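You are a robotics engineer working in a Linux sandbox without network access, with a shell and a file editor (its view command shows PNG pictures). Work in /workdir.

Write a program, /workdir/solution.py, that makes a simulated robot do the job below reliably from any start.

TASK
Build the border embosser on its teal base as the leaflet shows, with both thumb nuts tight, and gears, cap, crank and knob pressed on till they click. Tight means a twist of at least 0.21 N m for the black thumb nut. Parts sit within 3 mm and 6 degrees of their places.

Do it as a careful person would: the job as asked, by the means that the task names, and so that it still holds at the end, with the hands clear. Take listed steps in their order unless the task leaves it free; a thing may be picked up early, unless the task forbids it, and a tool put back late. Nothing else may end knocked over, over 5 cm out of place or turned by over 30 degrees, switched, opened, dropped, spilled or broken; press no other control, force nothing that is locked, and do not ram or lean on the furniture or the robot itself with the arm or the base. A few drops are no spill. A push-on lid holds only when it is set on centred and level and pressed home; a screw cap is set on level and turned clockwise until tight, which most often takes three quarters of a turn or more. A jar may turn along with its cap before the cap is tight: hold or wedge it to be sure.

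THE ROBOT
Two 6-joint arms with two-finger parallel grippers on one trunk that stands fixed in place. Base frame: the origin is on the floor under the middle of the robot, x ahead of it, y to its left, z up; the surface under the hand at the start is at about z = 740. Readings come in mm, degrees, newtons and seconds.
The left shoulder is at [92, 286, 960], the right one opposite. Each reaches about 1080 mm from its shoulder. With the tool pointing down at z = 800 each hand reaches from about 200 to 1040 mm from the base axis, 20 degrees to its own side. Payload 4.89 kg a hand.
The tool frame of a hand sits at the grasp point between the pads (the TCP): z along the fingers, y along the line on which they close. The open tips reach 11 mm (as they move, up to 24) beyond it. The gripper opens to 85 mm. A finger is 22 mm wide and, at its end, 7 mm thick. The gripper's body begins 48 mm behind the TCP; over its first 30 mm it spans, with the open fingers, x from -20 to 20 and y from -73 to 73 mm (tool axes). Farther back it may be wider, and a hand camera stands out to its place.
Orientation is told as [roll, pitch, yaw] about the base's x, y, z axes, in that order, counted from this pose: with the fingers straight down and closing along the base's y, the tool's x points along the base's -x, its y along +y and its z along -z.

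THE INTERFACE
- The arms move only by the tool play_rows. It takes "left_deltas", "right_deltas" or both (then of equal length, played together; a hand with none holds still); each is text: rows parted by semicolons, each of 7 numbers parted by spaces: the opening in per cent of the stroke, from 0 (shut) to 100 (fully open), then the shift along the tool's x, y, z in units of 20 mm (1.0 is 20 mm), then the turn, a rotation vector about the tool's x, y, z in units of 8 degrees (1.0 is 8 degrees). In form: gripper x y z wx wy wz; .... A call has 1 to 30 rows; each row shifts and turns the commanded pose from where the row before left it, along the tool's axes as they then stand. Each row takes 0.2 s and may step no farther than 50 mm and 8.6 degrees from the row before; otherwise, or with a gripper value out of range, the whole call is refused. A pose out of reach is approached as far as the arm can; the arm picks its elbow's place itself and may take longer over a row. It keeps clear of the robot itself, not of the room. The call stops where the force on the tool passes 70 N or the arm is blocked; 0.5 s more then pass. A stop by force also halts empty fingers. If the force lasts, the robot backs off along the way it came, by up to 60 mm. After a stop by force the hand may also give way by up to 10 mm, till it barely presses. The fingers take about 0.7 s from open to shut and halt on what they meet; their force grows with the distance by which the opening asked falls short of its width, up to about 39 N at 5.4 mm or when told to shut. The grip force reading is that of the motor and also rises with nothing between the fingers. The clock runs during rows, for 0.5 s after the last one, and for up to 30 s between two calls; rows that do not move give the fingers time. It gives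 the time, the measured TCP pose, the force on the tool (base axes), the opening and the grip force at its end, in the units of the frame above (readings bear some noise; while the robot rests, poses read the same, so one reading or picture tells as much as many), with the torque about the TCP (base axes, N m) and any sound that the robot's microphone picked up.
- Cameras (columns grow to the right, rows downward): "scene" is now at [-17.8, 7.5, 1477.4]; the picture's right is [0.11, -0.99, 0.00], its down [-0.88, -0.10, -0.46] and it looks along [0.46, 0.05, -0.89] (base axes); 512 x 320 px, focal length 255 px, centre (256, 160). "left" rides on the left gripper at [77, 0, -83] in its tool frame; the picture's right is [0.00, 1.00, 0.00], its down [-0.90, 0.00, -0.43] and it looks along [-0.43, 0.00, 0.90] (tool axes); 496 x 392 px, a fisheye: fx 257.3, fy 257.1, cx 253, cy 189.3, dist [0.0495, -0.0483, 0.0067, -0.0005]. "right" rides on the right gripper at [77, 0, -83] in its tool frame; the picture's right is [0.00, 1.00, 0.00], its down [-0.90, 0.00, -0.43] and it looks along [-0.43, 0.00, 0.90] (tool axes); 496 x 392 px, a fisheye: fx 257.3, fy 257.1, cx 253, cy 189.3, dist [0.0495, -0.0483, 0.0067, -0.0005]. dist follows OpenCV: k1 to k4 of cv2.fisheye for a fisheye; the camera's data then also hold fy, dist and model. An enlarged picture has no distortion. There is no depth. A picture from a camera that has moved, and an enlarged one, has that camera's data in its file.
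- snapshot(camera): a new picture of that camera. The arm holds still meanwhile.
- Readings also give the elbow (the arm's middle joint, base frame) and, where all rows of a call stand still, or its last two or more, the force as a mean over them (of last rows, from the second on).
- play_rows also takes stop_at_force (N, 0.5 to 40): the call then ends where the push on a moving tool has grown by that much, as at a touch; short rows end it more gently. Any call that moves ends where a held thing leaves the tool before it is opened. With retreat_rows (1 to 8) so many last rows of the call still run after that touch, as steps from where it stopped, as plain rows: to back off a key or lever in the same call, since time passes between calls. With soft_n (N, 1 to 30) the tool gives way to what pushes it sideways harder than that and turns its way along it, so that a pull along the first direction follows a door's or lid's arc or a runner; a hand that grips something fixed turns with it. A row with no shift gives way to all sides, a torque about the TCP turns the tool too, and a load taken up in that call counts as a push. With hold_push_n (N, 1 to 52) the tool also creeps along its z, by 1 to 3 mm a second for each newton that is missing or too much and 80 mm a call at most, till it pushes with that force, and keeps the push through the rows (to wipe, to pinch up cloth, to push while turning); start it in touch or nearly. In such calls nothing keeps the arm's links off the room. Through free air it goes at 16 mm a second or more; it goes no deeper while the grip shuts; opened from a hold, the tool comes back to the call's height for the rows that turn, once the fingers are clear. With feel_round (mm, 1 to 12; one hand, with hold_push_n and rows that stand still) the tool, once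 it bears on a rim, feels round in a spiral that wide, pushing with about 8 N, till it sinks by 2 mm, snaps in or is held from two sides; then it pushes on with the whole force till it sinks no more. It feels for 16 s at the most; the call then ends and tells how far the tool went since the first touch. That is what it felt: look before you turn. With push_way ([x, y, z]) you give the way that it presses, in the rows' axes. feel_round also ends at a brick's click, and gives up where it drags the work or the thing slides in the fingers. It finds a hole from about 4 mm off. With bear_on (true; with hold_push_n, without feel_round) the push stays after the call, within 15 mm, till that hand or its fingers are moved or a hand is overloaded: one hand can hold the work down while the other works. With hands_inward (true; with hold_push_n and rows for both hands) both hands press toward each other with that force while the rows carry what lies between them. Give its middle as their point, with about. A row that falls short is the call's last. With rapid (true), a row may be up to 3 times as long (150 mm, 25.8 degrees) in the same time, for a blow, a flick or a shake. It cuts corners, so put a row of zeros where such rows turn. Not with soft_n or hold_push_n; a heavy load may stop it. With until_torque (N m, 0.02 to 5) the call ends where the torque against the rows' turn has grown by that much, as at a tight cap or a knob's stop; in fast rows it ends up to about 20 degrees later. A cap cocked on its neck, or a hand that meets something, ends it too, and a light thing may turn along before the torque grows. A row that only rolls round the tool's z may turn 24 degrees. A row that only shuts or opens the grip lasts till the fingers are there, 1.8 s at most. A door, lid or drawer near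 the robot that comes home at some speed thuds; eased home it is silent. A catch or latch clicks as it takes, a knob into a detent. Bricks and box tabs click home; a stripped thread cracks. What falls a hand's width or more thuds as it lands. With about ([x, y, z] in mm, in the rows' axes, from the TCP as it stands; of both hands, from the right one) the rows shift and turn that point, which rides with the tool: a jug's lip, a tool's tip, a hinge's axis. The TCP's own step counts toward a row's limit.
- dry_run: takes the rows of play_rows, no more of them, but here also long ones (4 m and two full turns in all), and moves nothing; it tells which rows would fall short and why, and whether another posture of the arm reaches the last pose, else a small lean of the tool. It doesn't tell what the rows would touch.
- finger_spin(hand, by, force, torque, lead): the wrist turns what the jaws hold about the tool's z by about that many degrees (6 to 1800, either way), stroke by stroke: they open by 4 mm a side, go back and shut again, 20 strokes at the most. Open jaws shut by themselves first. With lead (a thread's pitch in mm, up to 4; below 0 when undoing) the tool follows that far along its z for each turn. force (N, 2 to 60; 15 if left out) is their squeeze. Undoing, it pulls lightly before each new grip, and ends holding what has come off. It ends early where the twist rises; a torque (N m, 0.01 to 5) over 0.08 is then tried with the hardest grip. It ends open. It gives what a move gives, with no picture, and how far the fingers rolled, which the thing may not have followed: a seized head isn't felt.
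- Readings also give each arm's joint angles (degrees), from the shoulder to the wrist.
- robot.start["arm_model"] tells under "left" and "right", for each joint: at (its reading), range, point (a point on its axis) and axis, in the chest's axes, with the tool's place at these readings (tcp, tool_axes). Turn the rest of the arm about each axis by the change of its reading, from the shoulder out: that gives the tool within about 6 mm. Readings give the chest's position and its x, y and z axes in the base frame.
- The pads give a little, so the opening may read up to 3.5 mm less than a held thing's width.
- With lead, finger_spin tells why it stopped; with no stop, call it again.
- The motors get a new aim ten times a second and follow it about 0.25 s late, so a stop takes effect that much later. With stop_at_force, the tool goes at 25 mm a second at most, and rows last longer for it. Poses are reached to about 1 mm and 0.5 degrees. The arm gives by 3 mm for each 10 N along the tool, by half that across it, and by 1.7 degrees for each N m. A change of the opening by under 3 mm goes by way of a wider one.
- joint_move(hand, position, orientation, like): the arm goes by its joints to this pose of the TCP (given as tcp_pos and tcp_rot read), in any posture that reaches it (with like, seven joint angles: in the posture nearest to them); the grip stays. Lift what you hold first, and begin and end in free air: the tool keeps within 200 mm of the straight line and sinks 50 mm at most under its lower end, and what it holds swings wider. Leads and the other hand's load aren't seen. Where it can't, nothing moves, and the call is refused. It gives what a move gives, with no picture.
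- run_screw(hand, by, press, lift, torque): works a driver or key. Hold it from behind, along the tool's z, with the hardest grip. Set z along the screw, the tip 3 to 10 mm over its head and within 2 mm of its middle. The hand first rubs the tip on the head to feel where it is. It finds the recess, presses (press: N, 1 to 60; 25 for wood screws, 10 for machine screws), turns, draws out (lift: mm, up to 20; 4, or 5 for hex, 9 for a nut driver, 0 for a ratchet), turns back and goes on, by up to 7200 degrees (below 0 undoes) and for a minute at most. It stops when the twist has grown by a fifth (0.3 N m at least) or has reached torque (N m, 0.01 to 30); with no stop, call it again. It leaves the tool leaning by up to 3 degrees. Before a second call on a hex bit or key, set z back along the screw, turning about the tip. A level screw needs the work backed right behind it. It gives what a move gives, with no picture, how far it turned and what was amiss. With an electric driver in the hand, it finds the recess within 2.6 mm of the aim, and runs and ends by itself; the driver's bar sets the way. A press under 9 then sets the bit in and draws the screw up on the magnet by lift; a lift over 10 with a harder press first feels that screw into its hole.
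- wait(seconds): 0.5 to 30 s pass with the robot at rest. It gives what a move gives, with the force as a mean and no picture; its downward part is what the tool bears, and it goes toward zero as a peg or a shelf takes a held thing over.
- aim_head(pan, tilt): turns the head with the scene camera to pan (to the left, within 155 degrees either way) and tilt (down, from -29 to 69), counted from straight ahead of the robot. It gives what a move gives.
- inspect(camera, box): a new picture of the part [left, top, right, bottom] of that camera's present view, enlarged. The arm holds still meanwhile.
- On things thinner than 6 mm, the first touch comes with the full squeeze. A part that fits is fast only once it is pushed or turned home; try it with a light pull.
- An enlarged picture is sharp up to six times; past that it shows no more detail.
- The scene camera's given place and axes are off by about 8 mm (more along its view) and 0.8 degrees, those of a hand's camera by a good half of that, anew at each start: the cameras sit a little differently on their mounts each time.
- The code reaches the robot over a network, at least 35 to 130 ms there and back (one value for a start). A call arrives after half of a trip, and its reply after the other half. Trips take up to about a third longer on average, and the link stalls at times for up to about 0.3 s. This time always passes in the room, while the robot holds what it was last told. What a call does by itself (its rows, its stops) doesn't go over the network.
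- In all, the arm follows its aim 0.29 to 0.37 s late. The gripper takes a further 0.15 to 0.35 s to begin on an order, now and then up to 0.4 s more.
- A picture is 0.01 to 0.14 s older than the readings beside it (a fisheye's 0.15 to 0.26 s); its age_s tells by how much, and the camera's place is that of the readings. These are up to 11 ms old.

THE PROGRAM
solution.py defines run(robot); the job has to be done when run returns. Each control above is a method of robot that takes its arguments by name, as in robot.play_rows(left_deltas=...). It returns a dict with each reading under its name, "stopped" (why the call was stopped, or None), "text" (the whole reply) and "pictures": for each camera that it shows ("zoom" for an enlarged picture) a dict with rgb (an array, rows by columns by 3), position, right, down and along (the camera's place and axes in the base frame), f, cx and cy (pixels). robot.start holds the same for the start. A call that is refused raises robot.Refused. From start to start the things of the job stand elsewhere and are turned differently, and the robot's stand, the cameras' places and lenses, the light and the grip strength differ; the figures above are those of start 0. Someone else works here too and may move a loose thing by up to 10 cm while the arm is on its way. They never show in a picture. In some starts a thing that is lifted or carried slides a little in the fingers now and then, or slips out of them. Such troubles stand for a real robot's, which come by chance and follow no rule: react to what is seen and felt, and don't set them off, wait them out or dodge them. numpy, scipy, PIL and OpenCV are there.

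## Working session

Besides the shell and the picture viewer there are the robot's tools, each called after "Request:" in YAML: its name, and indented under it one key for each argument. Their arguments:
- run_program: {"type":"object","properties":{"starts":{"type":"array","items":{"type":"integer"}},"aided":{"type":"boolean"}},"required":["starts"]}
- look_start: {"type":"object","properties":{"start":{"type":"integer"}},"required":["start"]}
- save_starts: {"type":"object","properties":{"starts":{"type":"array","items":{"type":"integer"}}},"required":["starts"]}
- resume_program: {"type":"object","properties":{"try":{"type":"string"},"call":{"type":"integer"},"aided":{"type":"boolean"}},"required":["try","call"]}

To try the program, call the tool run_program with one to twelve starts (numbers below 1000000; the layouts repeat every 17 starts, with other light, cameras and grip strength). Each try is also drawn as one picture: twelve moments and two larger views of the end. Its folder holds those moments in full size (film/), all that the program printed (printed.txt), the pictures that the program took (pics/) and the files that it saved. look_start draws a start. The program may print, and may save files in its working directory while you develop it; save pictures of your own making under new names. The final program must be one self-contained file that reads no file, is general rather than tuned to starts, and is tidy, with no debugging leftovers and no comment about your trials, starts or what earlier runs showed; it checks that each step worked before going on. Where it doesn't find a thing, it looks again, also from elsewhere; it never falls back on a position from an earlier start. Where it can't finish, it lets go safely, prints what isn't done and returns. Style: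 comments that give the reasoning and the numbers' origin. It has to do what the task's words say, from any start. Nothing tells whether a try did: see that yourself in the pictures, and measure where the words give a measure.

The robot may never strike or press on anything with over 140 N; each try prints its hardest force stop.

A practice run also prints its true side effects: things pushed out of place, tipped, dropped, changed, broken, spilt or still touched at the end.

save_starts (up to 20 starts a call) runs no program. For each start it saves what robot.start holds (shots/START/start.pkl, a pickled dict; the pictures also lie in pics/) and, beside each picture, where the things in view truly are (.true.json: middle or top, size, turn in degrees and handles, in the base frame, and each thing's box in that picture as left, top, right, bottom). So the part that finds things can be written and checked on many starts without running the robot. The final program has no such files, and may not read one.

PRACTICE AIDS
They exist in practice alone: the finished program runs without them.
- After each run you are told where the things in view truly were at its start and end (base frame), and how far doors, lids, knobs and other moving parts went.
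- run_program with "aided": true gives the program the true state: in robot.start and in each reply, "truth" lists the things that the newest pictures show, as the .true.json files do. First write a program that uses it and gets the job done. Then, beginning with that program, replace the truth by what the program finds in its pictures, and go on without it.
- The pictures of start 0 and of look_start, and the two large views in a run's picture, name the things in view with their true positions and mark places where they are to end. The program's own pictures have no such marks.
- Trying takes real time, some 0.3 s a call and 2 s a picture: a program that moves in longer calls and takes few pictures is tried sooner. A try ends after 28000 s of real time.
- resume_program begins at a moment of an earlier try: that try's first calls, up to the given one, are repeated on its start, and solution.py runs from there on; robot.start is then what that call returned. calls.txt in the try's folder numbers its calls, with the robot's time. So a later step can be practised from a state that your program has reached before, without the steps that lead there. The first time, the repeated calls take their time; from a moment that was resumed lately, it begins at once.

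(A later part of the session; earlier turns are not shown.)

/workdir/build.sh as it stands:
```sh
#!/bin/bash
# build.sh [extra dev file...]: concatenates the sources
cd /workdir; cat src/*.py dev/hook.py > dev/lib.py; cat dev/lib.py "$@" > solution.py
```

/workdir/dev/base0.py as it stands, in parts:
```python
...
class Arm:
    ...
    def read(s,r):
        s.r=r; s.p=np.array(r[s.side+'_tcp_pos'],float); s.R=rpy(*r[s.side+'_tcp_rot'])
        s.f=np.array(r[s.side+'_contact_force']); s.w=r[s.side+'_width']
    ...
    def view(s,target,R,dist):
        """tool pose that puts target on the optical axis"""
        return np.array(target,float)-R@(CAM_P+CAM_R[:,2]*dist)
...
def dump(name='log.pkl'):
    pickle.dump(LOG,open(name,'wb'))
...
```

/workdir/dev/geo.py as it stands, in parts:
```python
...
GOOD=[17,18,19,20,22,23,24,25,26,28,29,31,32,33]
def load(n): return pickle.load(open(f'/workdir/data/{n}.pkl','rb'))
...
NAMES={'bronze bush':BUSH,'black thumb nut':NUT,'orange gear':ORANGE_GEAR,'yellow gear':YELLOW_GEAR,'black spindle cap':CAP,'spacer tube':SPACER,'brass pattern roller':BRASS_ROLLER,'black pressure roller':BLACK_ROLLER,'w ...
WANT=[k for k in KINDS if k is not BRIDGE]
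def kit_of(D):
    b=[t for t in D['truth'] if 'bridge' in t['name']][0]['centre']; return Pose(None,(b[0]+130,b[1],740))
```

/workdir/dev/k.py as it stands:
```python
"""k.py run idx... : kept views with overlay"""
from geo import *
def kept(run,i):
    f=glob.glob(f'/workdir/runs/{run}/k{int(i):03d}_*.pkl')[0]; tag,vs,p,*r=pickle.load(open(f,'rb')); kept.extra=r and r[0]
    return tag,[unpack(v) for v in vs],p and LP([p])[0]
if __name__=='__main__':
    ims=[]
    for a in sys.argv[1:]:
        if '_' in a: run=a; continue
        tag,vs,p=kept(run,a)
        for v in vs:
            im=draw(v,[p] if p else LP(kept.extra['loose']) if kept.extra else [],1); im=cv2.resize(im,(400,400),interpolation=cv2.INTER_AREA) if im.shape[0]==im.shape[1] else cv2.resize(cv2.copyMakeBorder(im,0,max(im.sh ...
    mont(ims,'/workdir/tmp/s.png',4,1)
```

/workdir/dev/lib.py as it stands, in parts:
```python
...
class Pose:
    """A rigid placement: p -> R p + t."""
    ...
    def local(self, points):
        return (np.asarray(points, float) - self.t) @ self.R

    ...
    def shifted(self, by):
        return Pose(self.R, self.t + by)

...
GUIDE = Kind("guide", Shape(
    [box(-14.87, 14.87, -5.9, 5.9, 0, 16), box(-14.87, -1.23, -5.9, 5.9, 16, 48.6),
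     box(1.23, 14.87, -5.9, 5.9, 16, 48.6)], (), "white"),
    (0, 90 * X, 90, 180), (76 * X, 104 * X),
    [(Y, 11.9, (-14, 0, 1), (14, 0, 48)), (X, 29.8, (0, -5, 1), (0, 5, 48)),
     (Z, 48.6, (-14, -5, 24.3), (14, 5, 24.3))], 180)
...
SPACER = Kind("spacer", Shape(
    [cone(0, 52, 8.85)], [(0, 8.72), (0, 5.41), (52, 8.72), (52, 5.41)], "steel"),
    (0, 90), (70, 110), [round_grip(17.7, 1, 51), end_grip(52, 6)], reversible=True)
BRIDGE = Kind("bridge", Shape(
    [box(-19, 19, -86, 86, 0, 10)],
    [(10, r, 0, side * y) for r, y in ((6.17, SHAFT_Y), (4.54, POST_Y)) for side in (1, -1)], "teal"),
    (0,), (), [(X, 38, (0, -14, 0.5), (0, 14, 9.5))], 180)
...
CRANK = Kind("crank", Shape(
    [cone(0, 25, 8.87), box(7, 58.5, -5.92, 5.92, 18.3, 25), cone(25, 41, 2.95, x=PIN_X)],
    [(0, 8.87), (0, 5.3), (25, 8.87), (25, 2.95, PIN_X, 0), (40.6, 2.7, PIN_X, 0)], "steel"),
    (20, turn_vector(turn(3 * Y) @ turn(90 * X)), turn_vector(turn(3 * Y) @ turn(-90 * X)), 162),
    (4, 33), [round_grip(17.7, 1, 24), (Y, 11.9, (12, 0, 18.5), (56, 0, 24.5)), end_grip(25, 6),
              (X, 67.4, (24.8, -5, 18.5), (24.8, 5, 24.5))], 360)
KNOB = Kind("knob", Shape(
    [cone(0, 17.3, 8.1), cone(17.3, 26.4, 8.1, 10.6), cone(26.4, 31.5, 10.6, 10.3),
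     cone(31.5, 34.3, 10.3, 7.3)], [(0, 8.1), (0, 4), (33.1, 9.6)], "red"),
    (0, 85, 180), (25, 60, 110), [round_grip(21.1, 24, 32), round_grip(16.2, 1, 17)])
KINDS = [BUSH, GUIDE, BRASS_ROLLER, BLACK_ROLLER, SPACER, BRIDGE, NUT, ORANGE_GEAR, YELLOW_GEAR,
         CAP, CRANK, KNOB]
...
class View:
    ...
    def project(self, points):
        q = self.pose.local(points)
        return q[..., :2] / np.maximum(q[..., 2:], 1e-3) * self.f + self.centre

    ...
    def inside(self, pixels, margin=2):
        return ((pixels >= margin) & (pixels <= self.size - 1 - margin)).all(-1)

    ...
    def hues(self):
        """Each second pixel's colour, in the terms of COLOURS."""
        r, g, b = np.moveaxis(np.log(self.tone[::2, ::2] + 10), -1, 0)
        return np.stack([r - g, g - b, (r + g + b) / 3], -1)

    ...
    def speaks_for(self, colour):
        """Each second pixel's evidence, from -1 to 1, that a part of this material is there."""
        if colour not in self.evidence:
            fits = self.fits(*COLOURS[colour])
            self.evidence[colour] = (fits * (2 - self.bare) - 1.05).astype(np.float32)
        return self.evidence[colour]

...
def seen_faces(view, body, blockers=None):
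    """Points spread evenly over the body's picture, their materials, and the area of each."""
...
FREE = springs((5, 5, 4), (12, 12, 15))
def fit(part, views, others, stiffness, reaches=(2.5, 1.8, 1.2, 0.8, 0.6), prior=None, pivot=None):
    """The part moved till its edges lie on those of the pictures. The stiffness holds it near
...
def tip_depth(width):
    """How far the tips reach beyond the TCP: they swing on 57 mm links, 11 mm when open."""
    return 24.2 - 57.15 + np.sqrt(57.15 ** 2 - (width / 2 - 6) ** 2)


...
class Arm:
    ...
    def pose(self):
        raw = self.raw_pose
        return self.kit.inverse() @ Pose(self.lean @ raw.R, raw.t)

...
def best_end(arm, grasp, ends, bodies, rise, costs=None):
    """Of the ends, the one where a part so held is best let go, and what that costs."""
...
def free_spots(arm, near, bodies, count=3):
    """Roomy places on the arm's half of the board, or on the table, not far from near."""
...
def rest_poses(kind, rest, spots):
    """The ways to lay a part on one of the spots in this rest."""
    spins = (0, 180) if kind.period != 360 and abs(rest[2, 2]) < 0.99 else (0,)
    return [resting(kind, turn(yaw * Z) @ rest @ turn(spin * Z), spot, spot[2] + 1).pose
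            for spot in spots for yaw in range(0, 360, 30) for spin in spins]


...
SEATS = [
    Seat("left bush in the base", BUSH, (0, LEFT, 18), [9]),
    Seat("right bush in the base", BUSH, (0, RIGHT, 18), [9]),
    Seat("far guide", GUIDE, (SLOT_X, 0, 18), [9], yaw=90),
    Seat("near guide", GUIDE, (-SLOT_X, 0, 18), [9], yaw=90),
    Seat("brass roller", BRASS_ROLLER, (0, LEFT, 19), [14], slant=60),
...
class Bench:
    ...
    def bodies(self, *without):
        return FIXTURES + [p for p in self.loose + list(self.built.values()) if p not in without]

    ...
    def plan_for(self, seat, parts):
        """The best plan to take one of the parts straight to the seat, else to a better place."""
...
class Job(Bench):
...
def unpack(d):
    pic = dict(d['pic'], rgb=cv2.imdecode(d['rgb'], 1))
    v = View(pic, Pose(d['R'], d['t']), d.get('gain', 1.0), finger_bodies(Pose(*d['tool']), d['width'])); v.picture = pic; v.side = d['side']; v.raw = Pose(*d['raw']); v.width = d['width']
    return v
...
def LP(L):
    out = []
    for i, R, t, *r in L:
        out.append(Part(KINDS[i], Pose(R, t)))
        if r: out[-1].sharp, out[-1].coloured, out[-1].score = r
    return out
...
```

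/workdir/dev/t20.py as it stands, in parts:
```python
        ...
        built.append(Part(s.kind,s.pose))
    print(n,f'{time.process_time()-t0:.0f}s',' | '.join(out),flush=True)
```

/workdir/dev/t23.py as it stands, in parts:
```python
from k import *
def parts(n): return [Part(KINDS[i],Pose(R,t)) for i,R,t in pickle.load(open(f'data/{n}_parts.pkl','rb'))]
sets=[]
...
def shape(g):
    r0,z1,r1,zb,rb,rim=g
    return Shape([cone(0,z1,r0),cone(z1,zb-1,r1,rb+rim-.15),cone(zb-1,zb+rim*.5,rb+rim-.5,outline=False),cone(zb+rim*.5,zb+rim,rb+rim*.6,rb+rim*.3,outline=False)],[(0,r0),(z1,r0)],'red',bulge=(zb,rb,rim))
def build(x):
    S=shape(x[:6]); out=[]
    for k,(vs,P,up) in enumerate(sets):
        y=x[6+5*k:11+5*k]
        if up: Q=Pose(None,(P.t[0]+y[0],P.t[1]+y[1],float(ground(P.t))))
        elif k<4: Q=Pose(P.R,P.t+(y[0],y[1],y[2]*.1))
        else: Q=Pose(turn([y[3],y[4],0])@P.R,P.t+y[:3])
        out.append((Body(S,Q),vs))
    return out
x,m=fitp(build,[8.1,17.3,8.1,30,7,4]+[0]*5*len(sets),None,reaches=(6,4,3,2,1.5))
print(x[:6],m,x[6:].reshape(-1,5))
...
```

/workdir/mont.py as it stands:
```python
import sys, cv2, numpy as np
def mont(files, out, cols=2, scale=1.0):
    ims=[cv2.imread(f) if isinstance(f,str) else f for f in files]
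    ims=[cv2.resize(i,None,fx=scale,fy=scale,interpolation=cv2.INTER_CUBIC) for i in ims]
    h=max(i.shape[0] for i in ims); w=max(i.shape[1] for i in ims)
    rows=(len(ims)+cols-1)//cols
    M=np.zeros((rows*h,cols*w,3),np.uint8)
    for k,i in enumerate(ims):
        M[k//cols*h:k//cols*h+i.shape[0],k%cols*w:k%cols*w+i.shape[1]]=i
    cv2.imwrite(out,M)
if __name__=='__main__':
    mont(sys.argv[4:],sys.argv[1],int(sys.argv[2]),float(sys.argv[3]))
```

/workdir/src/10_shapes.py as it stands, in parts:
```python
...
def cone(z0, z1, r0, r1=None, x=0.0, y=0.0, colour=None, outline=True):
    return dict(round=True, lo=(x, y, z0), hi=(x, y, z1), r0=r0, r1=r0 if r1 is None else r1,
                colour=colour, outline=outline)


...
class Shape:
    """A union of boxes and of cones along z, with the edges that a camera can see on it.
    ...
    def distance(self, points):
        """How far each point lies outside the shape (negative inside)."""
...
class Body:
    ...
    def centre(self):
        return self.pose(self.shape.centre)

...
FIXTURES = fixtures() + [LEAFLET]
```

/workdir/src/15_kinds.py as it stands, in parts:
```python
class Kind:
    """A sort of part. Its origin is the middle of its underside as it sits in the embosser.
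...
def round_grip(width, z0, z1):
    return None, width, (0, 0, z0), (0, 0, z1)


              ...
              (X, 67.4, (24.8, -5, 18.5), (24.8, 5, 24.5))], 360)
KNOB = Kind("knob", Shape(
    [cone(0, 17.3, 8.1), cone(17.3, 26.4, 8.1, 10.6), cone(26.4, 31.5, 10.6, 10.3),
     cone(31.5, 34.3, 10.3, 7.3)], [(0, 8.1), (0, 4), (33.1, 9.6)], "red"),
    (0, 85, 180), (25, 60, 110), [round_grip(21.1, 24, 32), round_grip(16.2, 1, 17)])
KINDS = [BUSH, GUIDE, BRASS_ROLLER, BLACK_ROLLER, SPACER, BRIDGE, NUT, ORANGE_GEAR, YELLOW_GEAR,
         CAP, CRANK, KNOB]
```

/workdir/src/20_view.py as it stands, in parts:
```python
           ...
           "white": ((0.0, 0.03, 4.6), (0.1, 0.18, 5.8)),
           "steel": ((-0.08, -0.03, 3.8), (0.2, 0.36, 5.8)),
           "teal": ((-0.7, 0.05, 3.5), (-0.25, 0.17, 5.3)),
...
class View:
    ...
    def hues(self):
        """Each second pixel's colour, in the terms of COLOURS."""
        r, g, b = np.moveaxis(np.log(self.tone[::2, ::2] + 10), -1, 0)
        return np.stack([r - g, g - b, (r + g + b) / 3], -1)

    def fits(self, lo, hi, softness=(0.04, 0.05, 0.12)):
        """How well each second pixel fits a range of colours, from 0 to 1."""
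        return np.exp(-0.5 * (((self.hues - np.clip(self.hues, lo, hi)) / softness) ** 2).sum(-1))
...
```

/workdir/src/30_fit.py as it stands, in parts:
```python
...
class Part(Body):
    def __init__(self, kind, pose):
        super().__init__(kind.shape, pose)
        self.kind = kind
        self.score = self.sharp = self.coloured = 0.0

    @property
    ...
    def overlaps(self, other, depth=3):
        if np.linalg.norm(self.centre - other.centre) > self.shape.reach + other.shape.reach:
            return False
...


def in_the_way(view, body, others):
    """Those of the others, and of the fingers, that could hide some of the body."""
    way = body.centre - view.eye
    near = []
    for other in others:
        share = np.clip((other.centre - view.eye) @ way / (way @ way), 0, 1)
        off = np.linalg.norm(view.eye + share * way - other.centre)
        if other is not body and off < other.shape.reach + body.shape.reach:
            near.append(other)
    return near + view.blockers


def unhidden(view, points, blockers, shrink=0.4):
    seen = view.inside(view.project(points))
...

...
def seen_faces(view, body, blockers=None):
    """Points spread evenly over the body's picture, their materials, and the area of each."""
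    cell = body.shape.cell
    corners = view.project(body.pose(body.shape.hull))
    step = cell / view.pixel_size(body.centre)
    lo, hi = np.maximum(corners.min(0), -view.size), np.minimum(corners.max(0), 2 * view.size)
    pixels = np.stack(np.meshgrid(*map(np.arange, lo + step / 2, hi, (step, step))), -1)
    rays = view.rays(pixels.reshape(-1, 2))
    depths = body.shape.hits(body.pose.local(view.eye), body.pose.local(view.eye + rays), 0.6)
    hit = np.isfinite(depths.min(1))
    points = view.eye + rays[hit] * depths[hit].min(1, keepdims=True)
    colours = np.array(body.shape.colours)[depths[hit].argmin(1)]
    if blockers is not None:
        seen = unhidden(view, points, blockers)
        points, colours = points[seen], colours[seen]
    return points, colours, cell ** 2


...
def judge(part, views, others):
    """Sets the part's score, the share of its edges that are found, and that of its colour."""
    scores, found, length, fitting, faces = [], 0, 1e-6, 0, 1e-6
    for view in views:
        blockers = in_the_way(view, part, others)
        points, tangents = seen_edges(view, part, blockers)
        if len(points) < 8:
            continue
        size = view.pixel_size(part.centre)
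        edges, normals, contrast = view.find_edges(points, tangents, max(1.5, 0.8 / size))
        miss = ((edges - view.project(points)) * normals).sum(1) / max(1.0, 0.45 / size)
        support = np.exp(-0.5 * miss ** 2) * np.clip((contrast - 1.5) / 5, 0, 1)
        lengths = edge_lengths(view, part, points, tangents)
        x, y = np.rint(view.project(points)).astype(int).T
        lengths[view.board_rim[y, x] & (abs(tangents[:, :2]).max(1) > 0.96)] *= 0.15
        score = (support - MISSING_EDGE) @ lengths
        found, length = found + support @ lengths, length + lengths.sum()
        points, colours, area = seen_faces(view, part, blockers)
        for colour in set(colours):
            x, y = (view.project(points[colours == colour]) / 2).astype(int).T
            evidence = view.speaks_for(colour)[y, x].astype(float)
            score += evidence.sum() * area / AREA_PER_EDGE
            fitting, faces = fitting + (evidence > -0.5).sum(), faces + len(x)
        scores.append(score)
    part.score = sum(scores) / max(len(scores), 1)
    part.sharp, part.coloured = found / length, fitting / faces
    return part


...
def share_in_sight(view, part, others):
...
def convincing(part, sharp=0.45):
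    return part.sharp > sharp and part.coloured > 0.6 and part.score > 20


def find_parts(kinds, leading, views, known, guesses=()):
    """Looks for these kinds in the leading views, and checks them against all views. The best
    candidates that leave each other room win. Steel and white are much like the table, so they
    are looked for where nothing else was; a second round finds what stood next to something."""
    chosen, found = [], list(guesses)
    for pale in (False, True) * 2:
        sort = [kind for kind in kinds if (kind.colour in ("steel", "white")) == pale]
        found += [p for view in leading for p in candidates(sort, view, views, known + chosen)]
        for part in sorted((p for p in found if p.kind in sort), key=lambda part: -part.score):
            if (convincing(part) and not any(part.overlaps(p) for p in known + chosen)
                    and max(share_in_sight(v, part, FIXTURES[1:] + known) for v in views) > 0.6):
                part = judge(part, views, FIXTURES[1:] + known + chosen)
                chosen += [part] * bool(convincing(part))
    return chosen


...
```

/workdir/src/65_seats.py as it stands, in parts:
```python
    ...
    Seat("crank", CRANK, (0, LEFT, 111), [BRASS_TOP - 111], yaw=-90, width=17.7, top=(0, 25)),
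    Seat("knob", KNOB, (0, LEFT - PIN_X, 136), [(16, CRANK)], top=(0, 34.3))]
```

View /workdir/tmp/s.png

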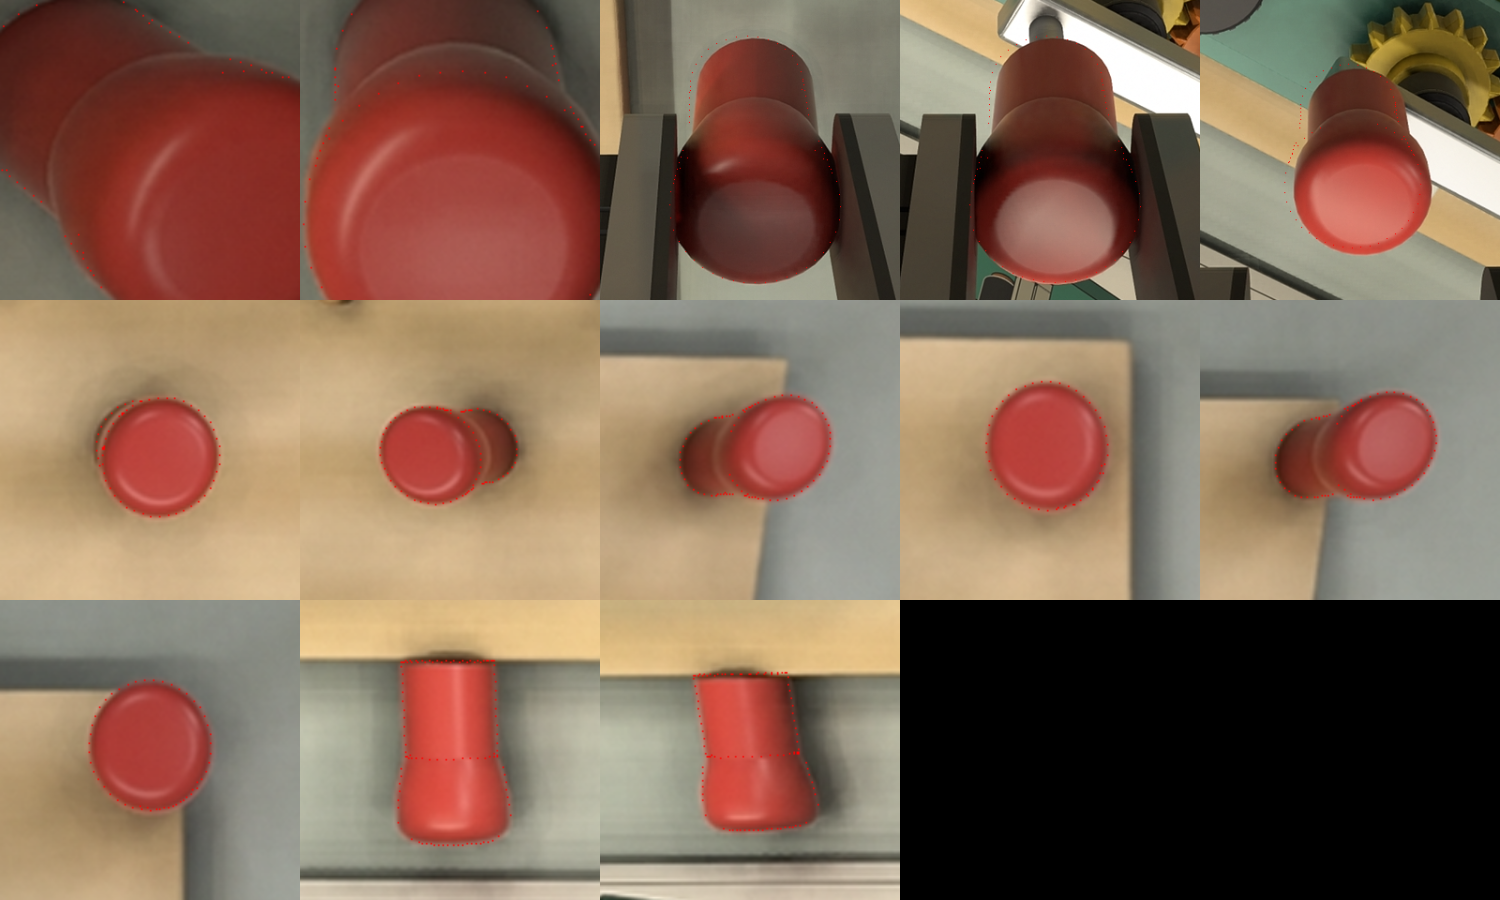

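```bash
cd /workdir && export OMP_NUM_THREADS=1 && sed -i 's/elif k<4: Q=Pose(P.R,P.t+(y\[0\],y\[1\],y\[2\]\*.1))/elif k<4: Q=P.turned([y[3],y[4],0],P(28*Z)).shifted((y[0],y[1],y[2]*.1))/; s/reaches=(6,4,3,2,1.5)/reaches=(14,10,6,4,3,2,1.5)/; s/\[8.1,17.3,8.1,30,7,4\]/[8.9,18,9.0,29.3,6,5]/' dev/t23.py && python dev/t23.py
```

```text
17 0.15948602254691946 [-103.67  164.48   11.02]
19 0.06877195653638873 [-162.38  305.66   11.02]
23 2.450835750041615 [-171.2   313.42   12.57]
31 86.448176861073 [75.76 49.15  9.95]
[ 8.97 18.88  9.87 29.31  5.51  5.43] 0.27307373495607856 [[-0.86  0.84  0.    0.    0.  ]
 [-0.24  0.5   4.09  1.85  2.57]
 [ 0.42  0.52  4.28  2.86 -0.01]
 [-1.11  0.71  3.64  2.9  -3.31]
 [-0.39 -0.56  0.    0.    0.  ]
 [-0.66  0.56  0.    0.    0.  ]
 [-0.84  1.75  0.    0.    0.  ]
 [-0.75  0.09 -1.01  0.52 -0.22]]
```

```bash
cd /workdir && export OMP_NUM_THREADS=1 && python - <<'E'
p='src/15_kinds.py'; s=open(p).read()
a=s.index('KNOB = Kind('); b=s.index('KINDS = [')
s=s[:a]+'''KNOB = Kind("knob", Shape(
    [cone(0, 18, 8.9), cone(18, 22.5, 8.9, 10.3), cone(22.5, 29, 10.3, 10.95),
     cone(29, 32.3, 10.9, 10, outline=False), cone(32.3, 34.6, 10, 6.8, outline=False)],
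    [(0, 8.85), (0, 4)], "red", bulge=(29.3, 5.6, 5.35)),
    (0, 86, 180), (25, 60, 110), [round_grip(21.9, 25, 31), round_grip(17.8, 1, 17)])
'''+s[b:]
open(p,'w').write(s)
p='src/65_seats.py'; s=open(p).read()
s=s.replace('top=(0, 34.3)','top=(0, 34.6)')
open(p,'w').write(s)
E
./build.sh; python - <<'E'
import sys; sys.path[:0]=['dev']
from k import *
for i in (73,74,75,76):
    tag,vs,p=kept('014_start30',i); q=fit(p,vs,[],FREE); print(i,q.sharp,q.pose.t-p.pose.t,q.pose.tilt)
D=load(22); vs=[unpack(d) for d in D['survey']]; kit=kit_of(D)
t=[t for t in D['truth'] if 'guide' in t['name']]; print(t)
c=np.array([3,257,35.])
for v in vs:
    if v.inside(v.project(c),30):
        x,y=(v.project(c+(5,5,24))/2).astype(int); print(v.rgb[2*y,2*x],v.hues[y,x],v.speaks_for('white')[y,x],v.gain)
E
```

```text
73 0.889753820009493 [-0.7   0.65  0.34] 0.17304993332054208
74 0.9315637672833864 [-1.47  0.73  1.57] 0.967795466184143
75 0.9072587467958325 [-0.34  1.33  2.19] 4.015667522762125
76 0.8655404808341006 [-0.76  1.24  3.55] 1.328295087594576
[{'name': 'white strip guide', 'centre': [430.0, 237.0, 775.0], 'size': [30.0, 12.0, 49.0], 'yaw': -112.0, 'tilt': 0, 'foot_top_z': [751.0, 800.0]}, {'name': 'white strip guide', 'centre': [513.0, -182.0, 764.0], 'size': [30.0, 12.0, 49.0], 'yaw': 85.0, 'tilt': 0, 'foot_top_z': [740.0, 789.0]}]
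[255 234 206] [0.01 0.03 5.39] 0.94984764 [0.84 0.9  0.99]
[255 255 224] [-0.07  0.03  5.45] -0.6271708 [0.84 0.9  0.99]
```

```bash
cd /workdir && export OMP_NUM_THREADS=1 && python - <<'E'
p='src/20_view.py'; s=open(p).read()
s=s.replace('''        r, g, b = np.moveaxis(np.log(self.tone[::2, ::2] + 10), -1, 0)
''','''        r, g, b = np.moveaxis(np.log(self.tone[::2, ::2] + 10), -1, 0)
        # An overexposed channel is taken to be at least as bright as it would be on white.
        g = np.where(self.rgb[::2, ::2, 1] > 250, np.maximum(g, b + 0.08), g)
        r = np.where(self.rgb[::2, ::2, 0] > 250, np.maximum(r, g + 0.04), r)
''')
open(p,'w').write(s)
p='src/30_fit.py'; s=open(p).read()
s=s.replace('''def in_the_way(view, body, others):''','''class Silhouette(Body):
    """Hides all that falls on it in a picture, in front or behind, for that is explained."""

    def hides(self, eye, points, shrink=None):
        return super().hides(eye, 2 * points - eye, -0.8)


def in_the_way(view, body, others):''')
s=s.replace('''        share = np.clip((other.centre - view.eye) @ way / (way @ way), 0, 1)
''','''        share = np.clip((other.centre - view.eye) @ way / (way @ way), 0, 1.2)
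''')
s=s.replace('''            if (convincing(part) and not any(part.overlaps(p) for p in known + chosen)
                    and max(share_in_sight(v, part, FIXTURES[1:] + known) for v in views) > 0.6):
                part = judge(part, views, FIXTURES[1:] + known + chosen)
                chosen += [part] * bool(convincing(part))
''','''            if convincing(part) and not any(part.overlaps(p) for p in known + chosen):
                others = FIXTURES[1:] + [Silhouette(p.shape, p.pose) for p in known + chosen]
                if (max(share_in_sight(v, part, others) for v in views) > 0.6
                        and convincing(judge(part, views, others))):
                    chosen.append(part)
''')
s=s.replace('''            fitting, faces = fitting + (evidence > -0.5).sum(), faces + len(x)
''','''            fitting, faces = fitting + (evidence > -0.5).sum(), faces + len(x)
            stand += (evidence > 0.4).sum()
''').replace('''    scores, found, length, fitting, faces = [], 0, 1e-6, 0, 1e-6
''','''    scores, found, length, fitting, faces = [], 0, 1e-6, 0, 1e-6
    stand = 0
''').replace('''    part.sharp, part.coloured = found / length, fitting / faces
''','''    part.sharp, part.coloured = found / length, fitting / faces
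    part.stand = stand / faces
''')
open(p,'w').write(s)
E
cat > dev/t15.py <<'E'
from geo import *
cv2.setNumThreads(1)
for n in map(int,sys.argv[1:]):
    D=load(n); vs=[unpack(d) for d in D['survey']]; t0=time.process_time()
    known=[Part(BRIDGE,Pose(None,(-130,0,19)))]
    ch=find_parts(WANT,vs[::2],vs,known); kit=kit_of(D); out=[]; true=[]
    for t in D['truth']:
        k=NAMES[t['name']]; c=kit.local(t['centre'])
        if k is BRIDGE: continue
        m=[p for p in ch if p.kind is k]; p=min(m,key=lambda p:np.linalg.norm(p.centre-c)) if m else None
        if p is None or np.linalg.norm(p.centre-c)>10: out.append(f"MISSED {k.name} {c} tilt {t['tilt']}"); continue
        true.append(p)
        e=np.linalg.norm(p.centre-c); dt=abs(p.pose.tilt-t['tilt'])
        if k is SPACER: dt=min(dt,abs(180-p.pose.tilt-t['tilt']))
        if e>2 or dt>6 or p.sharp<.5: out.append(f"{k.name} e{e:.1f} tilt {p.pose.tilt:.0f}/{t['tilt']} s{p.score:.0f} {p.sharp:.2f} {p.coloured:.2f}")
    for k in (CRANK,KNOB):
        if not any(p.kind is k for p in true): true+=sorted([p for p in ch if p.kind is k],key=lambda p:-p.score)[:1]
    f=lambda p:f"{p.kind.name} t{p.pose.tilt:.0f} s{p.score:.0f} {p.sharp:.2f} {p.coloured:.2f} {getattr(p,'stand',0):.2f}"
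    print(n,len(ch),f'{time.process_time()-t0:.0f}s',[f(p) for p in true if p.kind in (CRANK,) or p.sharp<.62 or getattr(p,'stand',1)<.45],'EXTRA',[f(p)+f' {p.centre.round()}' for p in ch if p not in true],out,flush=True)
    pickle.dump([(KINDS.index(p.kind),p.pose.R,p.pose.t) for p in ch],open(f'data/{n}_parts.pkl','wb'))
E
./build.sh; (python dev/t15.py 17 18 19 24 25 26 28 > tmp/a.txt & python dev/t15.py 20 22 23 29 31 32 33 > tmp/b.txt; wait; cat tmp/a.txt tmp/b.txt)
```

```text
17 20 32s ['crank t5 s183 0.67 1.00 0.80'] EXTRA ['cap t0 s51 0.83 1.00 0.86 [-219.  101.    6.]', 'crank t5 s33 0.48 0.96 0.18 [-155.  -53.   29.]', 'crank t95 s24 0.53 1.00 0.00 [ 79. 230.  16.]', 'crank t93 s43 0.59 1.00 0.00 [-159.   12.   17.]'] ['bush e1.9 tilt 0/10 s108 0.84 0.93']
18 18 29s ['spacer t0 s67 0.78 1.00 0.15', 'crank t10 s112 0.67 1.00 0.74'] EXTRA ['crank t93 s29 0.48 1.00 0.00 [-159.   56.   20.]'] []
19 19 26s ['crank t20 s161 0.70 1.00 0.50'] EXTRA ['guide t90 s167 0.76 0.94 0.60 [  35. -350.   15.]', 'crank t93 s43 0.53 1.00 0.00 [-159.  -38.   18.]', 'crank t93 s29 0.51 0.99 0.01 [-159.   10.   19.]'] ['MISSED spacer [  37. -352.    9.] tilt 90']
24 18 31s ['spacer t1 s74 0.86 0.99 0.40', 'crank t20 s119 0.56 1.00 0.74'] EXTRA ['crank t93 s36 0.50 1.00 0.00 [-159.  -10.   18.]'] []
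25 17 30s ['crank t7 s197 0.62 1.00 0.83'] EXTRA [] []
26 20 32s ['crank t20 s87 0.58 1.00 0.55'] EXTRA ['spacer t86 s23 0.66 1.00 0.07 [ 100. -242.   21.]', 'crank t93 s36 0.50 1.00 0.00 [-159.  -52.   18.]', 'crank t93 s25 0.47 1.00 0.00 [-159.   56.   18.]'] []
28 18 32s ['spacer t0 s103 0.79 0.95 0.45', 'crank t20 s134 0.60 1.00 0.75'] EXTRA ['crank t93 s37 0.50 1.00 0.00 [-159.  -22.   19.]'] []
20 18 33s ['spacer t0 s78 0.79 1.00 0.34', 'crank t5 s178 0.68 1.00 0.73'] EXTRA ['crank t93 s36 0.51 1.00 0.00 [-159.   36.   19.]'] ['bush e1.4 tilt 8/0 s112 0.83 0.95']
22 18 27s ['crank t90 s174 0.66 1.00 0.73'] EXTRA ['crank t93 s52 0.54 1.00 0.01 [-159.  -28.   20.]'] []
23 19 32s ['spacer t0 s57 0.65 1.00 0.19', 'crank t32 s165 0.66 1.00 0.52'] EXTRA ['crank t93 s40 0.52 1.00 0.00 [-159.   51.   18.]', 'crank t93 s28 0.47 1.00 0.01 [-159.  -24.   18.]'] []
29 17 29s ['spacer t0 s82 0.81 1.00 0.43', 'crank t19 s127 0.58 1.00 0.72'] EXTRA [] []
31 19 28s ['spacer t0 s84 0.82 0.90 0.41', 'crank t6 s124 0.63 1.00 0.77'] EXTRA ['crank t162 s27 0.53 1.00 0.01 [  80. -225.   29.]', 'crank t93 s34 0.51 1.00 0.00 [-159.  -55.   20.]'] []
32 19 31s ['crank t20 s176 0.70 1.00 0.89'] EXTRA ['bush t0 s117 0.84 0.90 0.86 [-214.  -49.    8.]', 'crank t90 s40 0.52 0.98 0.20 [  55. -216.   19.]', 'crank t21 s23 0.49 0.95 0.11 [-155.  -52.   23.]'] []
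33 18 34s ['spacer t0 s85 0.80 1.00 0.38', 'crank t90 s221 0.69 1.00 0.89'] EXTRA ['crank t93 s42 0.53 1.00 0.00 [-159.   49.   20.]'] []/workdir/dev/lib.py:224: RuntimeWarning: invalid value encountered in arccos
  a = np.arctan2(up, across) + side * np.arccos(rim / np.hypot(across, up))
/workdir/dev/lib.py:224: RuntimeWarning: invalid value encountered in arccos
  a = np.arctan2(up, across) + side * np.arccos(rim / np.hypot(across, up))
```

```bash
cd /workdir && export OMP_NUM_THREADS=1 && python - <<'E'
import sys; sys.path[:0]=['dev']
from k import *
def parts(n): return [Part(KINDS[i],Pose(R,t)) for i,R,t in pickle.load(open(f'data/{n}_parts.pkl','rb'))]
def stat(v,p):
    pts,c,a=seen_faces(v,p,v.blockers)
    if len(pts)<10: return None
    lit=p.shape.distance(p.pose.local(pts+2*Z))>1
    if lit.sum()<5: return None
    x,y=(v.project(pts[lit])/2).astype(int).T
    return np.percentile(v.hues[y,x,2],[20,50]).round(2).tolist()
for n in GOOD:
    D=load(n); vs=[unpack(d) for d in D['survey']]
    for p in parts(n):
        if p.kind is GUIDE or p.kind is SPACER and p.pose.tilt>45 and p.pose.tilt<135:
            s=[stat(v,p) for v in vs if v.inside(v.project(p.centre),10)]
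            s=np.array([x for x in s if x]); print(n,p.kind.name[0],round(p.pose.tilt),s.min(0),s.max(0),end=' | ')
    print()
for f in sorted(glob.glob('runs/014_start*/k*_*.pkl')):
    tag,vs,p,*r=pickle.load(open(f,'rb'))
    if p and KINDS[p[0]] is GUIDE: print(tag,[stat(unpack(v),LP([p])[0]) for v in vs],end=' ')
E
```

```text
17 g 0 [5.33 5.34] [5.43 5.43] | 17 g 0 [5.24 5.42] [5.46 5.55] | 
18 g 0 [5.36 5.36] [5.43 5.43] | 18 g 0 [5.33 5.34] [5.4  5.41] | 
19 g 0 [5.29 5.3 ] [5.32 5.33] | 19 g 90 [4.74 4.91] [4.78 5.08] | 19 g 0 [5.44 5.45] [5.47 5.48] | 
20 g 1 [5.21 5.23] [5.27 5.31] | 20 g 0 [5.29 5.29] [5.44 5.45] | 
22 s 90 [4.84 5.06] [5.05 5.22] | 22 g 0 [5.46 5.48] [5.55 5.56] | 22 g 1 [5.4 5.4] [5.51 5.51] | 
23 g 0 [5.5  5.55] [5.56 5.57] | 23 g 0 [5.38 5.38] [5.41 5.42] | 
24 g 90 [5.14 5.15] [5.35 5.36] | 24 g 0 [5.35 5.36] [5.46 5.47] | 
25 g 90 [5.28 5.3 ] [5.33 5.34] | 25 g 0 [5.43 5.43] [5.44 5.44] | 25 s 90 [4.87 4.92] [4.99 5.12] | 
26 g 0 [5.24 5.25] [5.31 5.32] | 26 s 66 [4.82 5.2 ] [4.94 5.23] | 26 s 90 [4.82 5.26] [4.94 5.4 ] | 26 g 1 [5.47 5.47] [5.5  5.51] | 26 s 86 [4.62 4.73] [4.93 5.29] | 
28 g 1 [5.16 5.17] [5.27 5.28] | 28 s 90 [4.62 4.74] [4.71 4.86] | 28 g 0 [5.28 5.33] [5.4 5.4] | 
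29 g 0 [5.3  5.32] [5.33 5.35] | 29 g 0 [5.53 5.53] [5.58 5.61] | 
31 g 0 [5.4  5.41] [5.48 5.5 ] | 31 g 0 [5.36 5.36] [5.46 5.47] | 
32 g 0 [5.14 5.15] [5.21 5.21] | 32 g 0 [5.35 5.36] [5.36 5.38] | 
33 g 0 [5.35 5.35] [5.45 5.46] | 33 g 2 [5.36 5.36] [5.39 5.4 ] | 
examine [[5.34, 5.35], [5.38, 5.4]] hand [[4.17, 4.41]] hand [[4.23, 4.66]] seat [[5.51, 5.53]] examine [[5.4, 5.4], [5.42, 5.43]] hand [[4.71, 4.89]] hand [[4.3, 4.63]] seat [[5.41, 5.41]] examine [[5.39, 5.4], [5.4, 5.4]] hand [[4.14, 4.63]] hand [[4.35, 4.65]] seat [[5.44, 5.47]] examine [[5.38, 5.38], [5.29, 5.29]] hand [[4.21, 4.51]] hand [[4.29, 4.67]] seat [[5.46, 5.47]] examine [[5.26, 5.32], [5.34, 5.36]] hand [[4.31, 4.62]] hand [[4.46, 4.84]] seat [[5.43, 5.46]] examine [[5.43, 5.43], [5.51, 5.54]] hand [[4.16, 4.68]] hand [[4.48, 4.82]] seat [[5.54, 5.55]] 
```

```bash
cd /workdir && export OMP_NUM_THREADS=1 && python - <<'E'
p='src/20_view.py'; s=open(p).read()
s=s.replace('''           "steel": ((-0.08''','''           "lit white": ((0.0, 0.03, 5.18), (0.1, 0.18, 5.8)),
           "steel": ((-0.08''')
open(p,'w').write(s)
p='src/10_shapes.py'; s=open(p).read()
s=s.replace('''side * np.arccos(rim / np.hypot(across, up))''','''side * np.arccos(rim / np.hypot(across, up).clip(rim))''')
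open(p,'w').write(s)
p='src/30_fit.py'; s=open(p).read()
s=s.replace('''    if blockers is not None:
        seen = unhidden(view, points, blockers)
        points, colours = points[seen], colours[seen]
''','''    if "white" in body.shape.colours and np.linalg.norm(body.centre - view.eye) > 175:
        # Unless the hand shades it, white that faces up is brighter than steel or the table.
        up = body.shape.distance(body.pose.local(points + 2 * Z)) > 1
        colours = np.where(up, "lit white", colours)
    if blockers is not None:
        seen = unhidden(view, points, blockers)
        points, colours = points[seen], colours[seen]
''')
s=s.replace('''        self.score = self.sharp = self.coloured = 0.0
''','''        self.score = self.sharp = self.coloured = self.distinct = 0.0
''')
s=s.replace('''    """Sets the part's score, the share of its edges that are found, and that of its colour."""
    scores, found, length, fitting, faces = [], 0, 1e-6, 0, 1e-6
    stand = 0
''','''    """Sets the part's score, the share of its edges that are found (sharp), and the shares of
    its faces that have its colour (coloured) and differ from what is behind (distinct)."""
    scores, found, length, faces = [], 0, 1e-6, []
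''')
s=s.replace('''            fitting, faces = fitting + (evidence > -0.5).sum(), faces + len(x)
            stand += (evidence > 0.4).sum()
''','''            faces.append(evidence)
''')
s=s.replace('''    part.sharp, part.coloured = found / length, fitting / faces
    part.stand = stand / faces
''','''    faces = np.concatenate(faces + [[-1]])
    part.sharp, part.coloured, part.distinct = found / length, (faces > -0.5).mean(), (faces > 0.4).mean()
''')
s=s.replace('''    return part.sharp > sharp and part.coloured > 0.6 and part.score > 20
''','''    """Shadows have edges too, and steel's colour: with few edges, a part has to stand out."""
    return (part.sharp > sharp and part.sharp + part.distinct > 0.76 and part.coloured > 0.6
            and part.score > 25)
''')
open(p,'w').write(s)
E
sed -i "s/getattr(p,'stand',0)/p.distinct/; s/ or getattr(p,'stand',1)<.45//" dev/t15.py
./build.sh; (python dev/t15.py 17 18 19 24 25 26 28 > tmp/a.txt & python dev/t15.py 20 22 23 29 31 32 33 > tmp/b.txt; wait; cat tmp/a.txt tmp/b.txt)
```

```text
17 17 35s ['crank t5 s183 0.67 1.00 0.80'] EXTRA ['cap t0 s51 0.83 0.99 0.86 [-219.  101.    6.]'] ['bush e1.9 tilt 0/10 s108 0.84 0.92']
18 17 31s ['crank t10 s112 0.67 1.00 0.74'] EXTRA [] []
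19 17 30s ['crank t20 s161 0.70 1.00 0.50'] EXTRA [] []
24 17 35s ['crank t20 s119 0.56 1.00 0.74'] EXTRA [] []
25 17 34s ['crank t7 s197 0.62 1.00 0.83'] EXTRA [] []
26 17 35s ['crank t20 s87 0.58 0.99 0.54'] EXTRA [] []
28 17 31s ['crank t20 s134 0.60 0.99 0.75'] EXTRA [] []
20 17 35s ['crank t5 s178 0.68 1.00 0.72'] EXTRA [] ['bush e1.4 tilt 8/0 s112 0.83 0.94']
22 17 30s ['crank t90 s174 0.66 0.99 0.73'] EXTRA [] []
23 17 37s ['crank t32 s165 0.66 1.00 0.52'] EXTRA [] []
29 17 30s ['crank t19 s127 0.58 1.00 0.72'] EXTRA [] []
31 17 32s ['crank t6 s124 0.63 0.99 0.77'] EXTRA [] []
32 17 37s ['crank t20 s176 0.70 0.99 0.89'] EXTRA ['bush t0 s117 0.84 0.89 0.85 [-214.  -49.    8.]'] []
33 17 35s ['crank t90 s221 0.69 1.00 0.88'] EXTRA [] []
```

```bash
cd /workdir && export OMP_NUM_THREADS=1 && cat > dev/t20.py <<'E'
"""plan all seats offline on the detected parts"""
from geo import *
class R: pass
def job_of(n,D):
    r=R(); r.start=pickle.load(open(f'shots/{n%17}/start.pkl','rb')); b=Job(r)
    for a in b.arms: kR,kt,a.lean,a.mount,a.bias=D[a.side]; a.kit=Pose(kR,kt)
    return b
def rehearse(b,verbose=False):
    out=[]
    for s in SEATS:
        if s in b.built: continue
        for k in range(5):
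            c=[p for p in b.loose if p.kind is s.kind]
            if not c: out.append(f'{s.name}:NONE'); break
            t0=time.process_time(); pl=b.plan_for(s,c); dt=time.process_time()-t0
            if dt>8: out.append(f'({dt:.0f}s)')
            if not pl: out.append(f'{s.name}:STUCK {[(p.centre.round(),round(p.pose.tilt)) for p in c]}'); b.loose.remove(c[0]); break
            b.loose.remove(pl.part)
            d=f'{s.kind.name} {pl.arm.side[0]} t{pl.part.pose.tilt:.0f} w{pl.grasp.width} z{pl.grasp.tool.t[2]-tip_depth(pl.grasp.width):.1f} s{pl.grasp.slant} p{pl.play} c{pl.cost:.1f}'
            if pl.direct:
                if pl.cost>3.5 or verbose or k: out.append(d)
                break
            spots=free_spots(pl.arm,pl.part.centre,b.bodies())
            for rest in s.kind.rests:
                end,cost=best_end(pl.arm,pl.grasp,rest_poses(s.kind,rest,spots),b.bodies(),20)
                if np.isfinite(cost): break
            out.append('ASIDE '+d+f' ->t{end.tilt:.0f}'); b.loose.append(Part(s.kind,end.shifted(-1*Z))); b.loose[-1].sharp=1
        b.built[s]=Part(s.kind,s.pose)
    return out
if __name__=='__main__':
  for n in map(int,sys.argv[1:]):
    D=load(n); b=job_of(n,D); t0=time.process_time()
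    b.loose=[Part(KINDS[i],Pose(R_,t)) for i,R_,t in pickle.load(open(f'data/{n}_parts.pkl','rb'))]+[Part(BRIDGE,Pose(None,(-130,0,19)))]
    out=rehearse(b,len(sys.argv)==2)
    print(n,f'{time.process_time()-t0:.0f}s',' | '.join(out),flush=True)
E
(python dev/t20.py 17 18 19 24 25 26 28 > tmp/a.txt 2>&1 & python dev/t20.py 20 22 23 29 31 32 33 > tmp/b.txt 2>&1; wait; cat tmp/a.txt tmp/b.txt)
```

```text
17 26s black roller l t90 w31.1 z34.4 s60 p5 c9.8 | ASIDE thumb nut r t0 w28.3 z8.0 s15 p5 c1.9 ->t0 | thumb nut r t0 w28.3 z7.8 s0 p5 c1.4 | ASIDE thumb nut r t90 w28.3 z-3.3 s75 p5 c3.7 ->t44 | ASIDE thumb nut r t44 w28.3 z5.7 s30 p5 c2.0 ->t0 | thumb nut l t0 w28.3 z7.8 s0 p5 c1.4
18 14s bush r t7 w20.8 z11.5 s0 p5 c3.9 | crank l t10 w17.7 z20.5 s0 p5 c4.0
19 15s ASIDE spacer r t90 w17.7 z18.6 s45 p5 c4.2 ->t0 | spacer r t0 w17.7 z16.2 s0 p5 c1.3
24 19s ASIDE guide l t90 w29.8 z-3.2 s60 p5 c7.1 ->t0 | guide l t0 w29.8 z21.0 s0 p5 c0.9 | ASIDE bush l t63 w20.8 z5.7 s45 p5 c3.6 ->t0 | bush l t0 w20.8 z10.5 s0 p5 c3.0 | ASIDE thumb nut l t90 w28.3 z-3.3 s75 p5 c3.4 ->t44 | ASIDE thumb nut r t44 w28.3 z3.6 s30 p5 c2.1 ->t0 | thumb nut r t0 w28.3 z7.8 s0 p5 c1.4
25 16s ASIDE guide r t90 w29.8 z23.3 s45 p5 c3.9 ->t0 | guide l t0 w29.8 z21.0 s0 p5 c0.9 | ASIDE spacer r t90 w17.7 z18.6 s45 p5 c4.2 ->t0 | spacer r t0 w17.7 z16.2 s0 p5 c1.3
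26 20s ASIDE spacer r t66 w17.7 z18.8 s60 p5 c3.5 ->t0 | spacer r t0 w17.7 z16.2 s0 p5 c1.3 | ASIDE spacer r t90 w17.7 z13.7 s60 p5 c4.3 ->t0 | spacer r t0 w17.7 z16.2 s0 p5 c1.3
28 26s ASIDE guide r t1 w29.8 z15.3 s30 p5 c2.0 ->t0 | ASIDE guide l t0 w11.9 z32.6 s15 p5 c1.4 ->t0 | guide l t0 w11.9 z21.0 s0 p5 c0.9 | ASIDE spacer l t90 w17.7 z26.9 s45 p5 c4.1 ->t0 | spacer l t0 w17.7 z16.2 s0 p5 c1.3 | ASIDE bush r t73 w20.8 z-3.6 s75 p5 c1.9 ->t63 | bush r t63 w20.8 z10.5 s0 p5 c6.1 | ASIDE yellow gear l t40 w17.6 z11.7 s15 p5 c3.2 ->t0 | yellow gear l t0 w17.6 z10.5 s0 p5 c2.3 | ASIDE cap r t180 w15.8 z-40.1 s180 p5 c1.9 ->t180 | ASIDE cap r t180 w15.8 z-40.1 s180 p5 c1.9 ->t180 | ASIDE cap r t180 w15.8 z-40.1 s180 p5 c1.9 ->t180 | ASIDE cap r t180 w15.8 z-40.1 s180 p5 c1.9 ->t180 | ASIDE cap r t180 w15.8 z-40.1 s180 p5 c1.9 ->t180
20 28s ASIDE bush r t90 w20.8 z-5.0 s90 p5 c3.1 ->t63 | ASIDE bush r t63 w20.8 z1.6 s45 p5 c3.5 ->t0 | bush r t0 w20.8 z10.5 s0 p5 c3.0 | ASIDE yellow gear l t0 w17.6 z11.7 s15 p5 c2.9 ->t0 | yellow gear l t0 w17.6 z10.5 s0 p5 c2.4
22 26s black roller r t90 w7.7 z74.2 s30 p5 c3.9 | ASIDE spacer l t90 w17.7 z32.4 s45 p5 c4.7 ->t0 | spacer l t0 w17.7 z16.2 s0 p5 c1.3 | bush r t0 w20.8 z11.5 s0 p5 c4.4 | ASIDE thumb nut l t0 w28.3 z8.0 s15 p5 c2.1 ->t0 | thumb nut l t0 w28.3 z7.8 s0 p5 c1.4 | ASIDE crank l t90 w25 z-11.3 s90 p5 c2.1 ->t90 | ASIDE crank l t90 w25 z-11.3 s90 p5 c1.7 ->t90 | ASIDE crank l t90 w25 z-11.3 s90 p5 c1.7 ->t90 | ASIDE crank l t90 w25 z-11.3 s90 p5 c1.7 ->t90 | ASIDE crank l t90 w25 z-11.3 s90 p5 c1.7 ->t90
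23 18s black roller r t90 w7.7 z77.8 s45 p5 c3.6 | ASIDE spacer l t0 w17.7 z16.4 s15 p5 c1.1 ->t0 | spacer l t0 w17.7 z16.2 s0 p5 c1.3 | bush l t8 w20.8 z11.5 s0 p5 c3.8 | crank r t32 w17.7 z10.0 s0 p5 c3.8
29 19s ASIDE guide r t0 w29.8 z20.8 s15 p5 c1.3 ->t0 | guide r t0 w29.8 z21.0 s0 p5 c0.9 | ASIDE bush r t180 w11.7 z-37.3 s120 p5 c5.2 ->t90 | ASIDE bush l t90 w20.8 z0.2 s60 p5 c5.9 ->t0 | bush l t0 w20.8 z10.5 s0 p5 c3.0 | ASIDE thumb nut r t90 w28.3 z3.1 s45 p5 c4.3 ->t0 | thumb nut l t0 w28.3 z7.8 s0 p5 c1.4 | ASIDE knob r t0 w21.9 z23.7 s15 p5 c2.1 ->t0 | knob r t0 w21.9 z23.5 s0 p5 c1.6
31 20s ASIDE bush l t180 w11.7 z-37.3 s120 p5 c5.1 ->t90 | ASIDE bush r t90 w20.8 z0.2 s60 p5 c5.0 ->t0 | bush r t0 w20.8 z10.5 s0 p5 c3.0 | ASIDE orange gear r t26 w17.6 z11.7 s15 p5 c2.9 ->t0 | orange gear r t0 w17.6 z10.5 s0 p5 c2.3 | ASIDE knob r t86 w21.9 z1.0 s90 p5 c2.7 ->t86 | ASIDE knob r t86 w21.9 z17.6 s45 p5 c4.1 ->t0 | knob r t0 w21.9 z23.5 s0 p5 c1.6
32 21s ASIDE guide l t0 w11.9 z32.6 s15 p5 c1.2 ->t0 | guide l t0 w11.9 z21.0 s0 p5 c0.9 | black roller r t90 w7.7 z77.8 s45 p5 c4.9 | bush l t10 w20.8 z10.5 s0 p5 c3.6 | ASIDE cap r t0 w15.8 z4.5 s15 p5 c2.5 ->t0 | cap l t0 w15.8 z3.2 s0 p5 c2.3 | crank r t20 w17.7 z20.5 s0 p5 c4.3
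33 27s bush l t0 w20.8 z11.5 s0 p5 c3.7 | bush l t0 w20.8 z11.5 s0 p5 c4.0 | ASIDE crank l t90 w17.7 z-19.3 s90 p5 c2.2 ->t90 | ASIDE crank r t90 w25 z-11.3 s90 p5 c1.7 ->t90 | ASIDE crank r t90 w25 z-11.3 s90 p5 c1.7 ->t90 | ASIDE crank r t90 w25 z-11.3 s90 p5 c1.7 ->t90 | ASIDE crank r t90 w25 z-11.3 s90 p5 c1.7 ->t90
```

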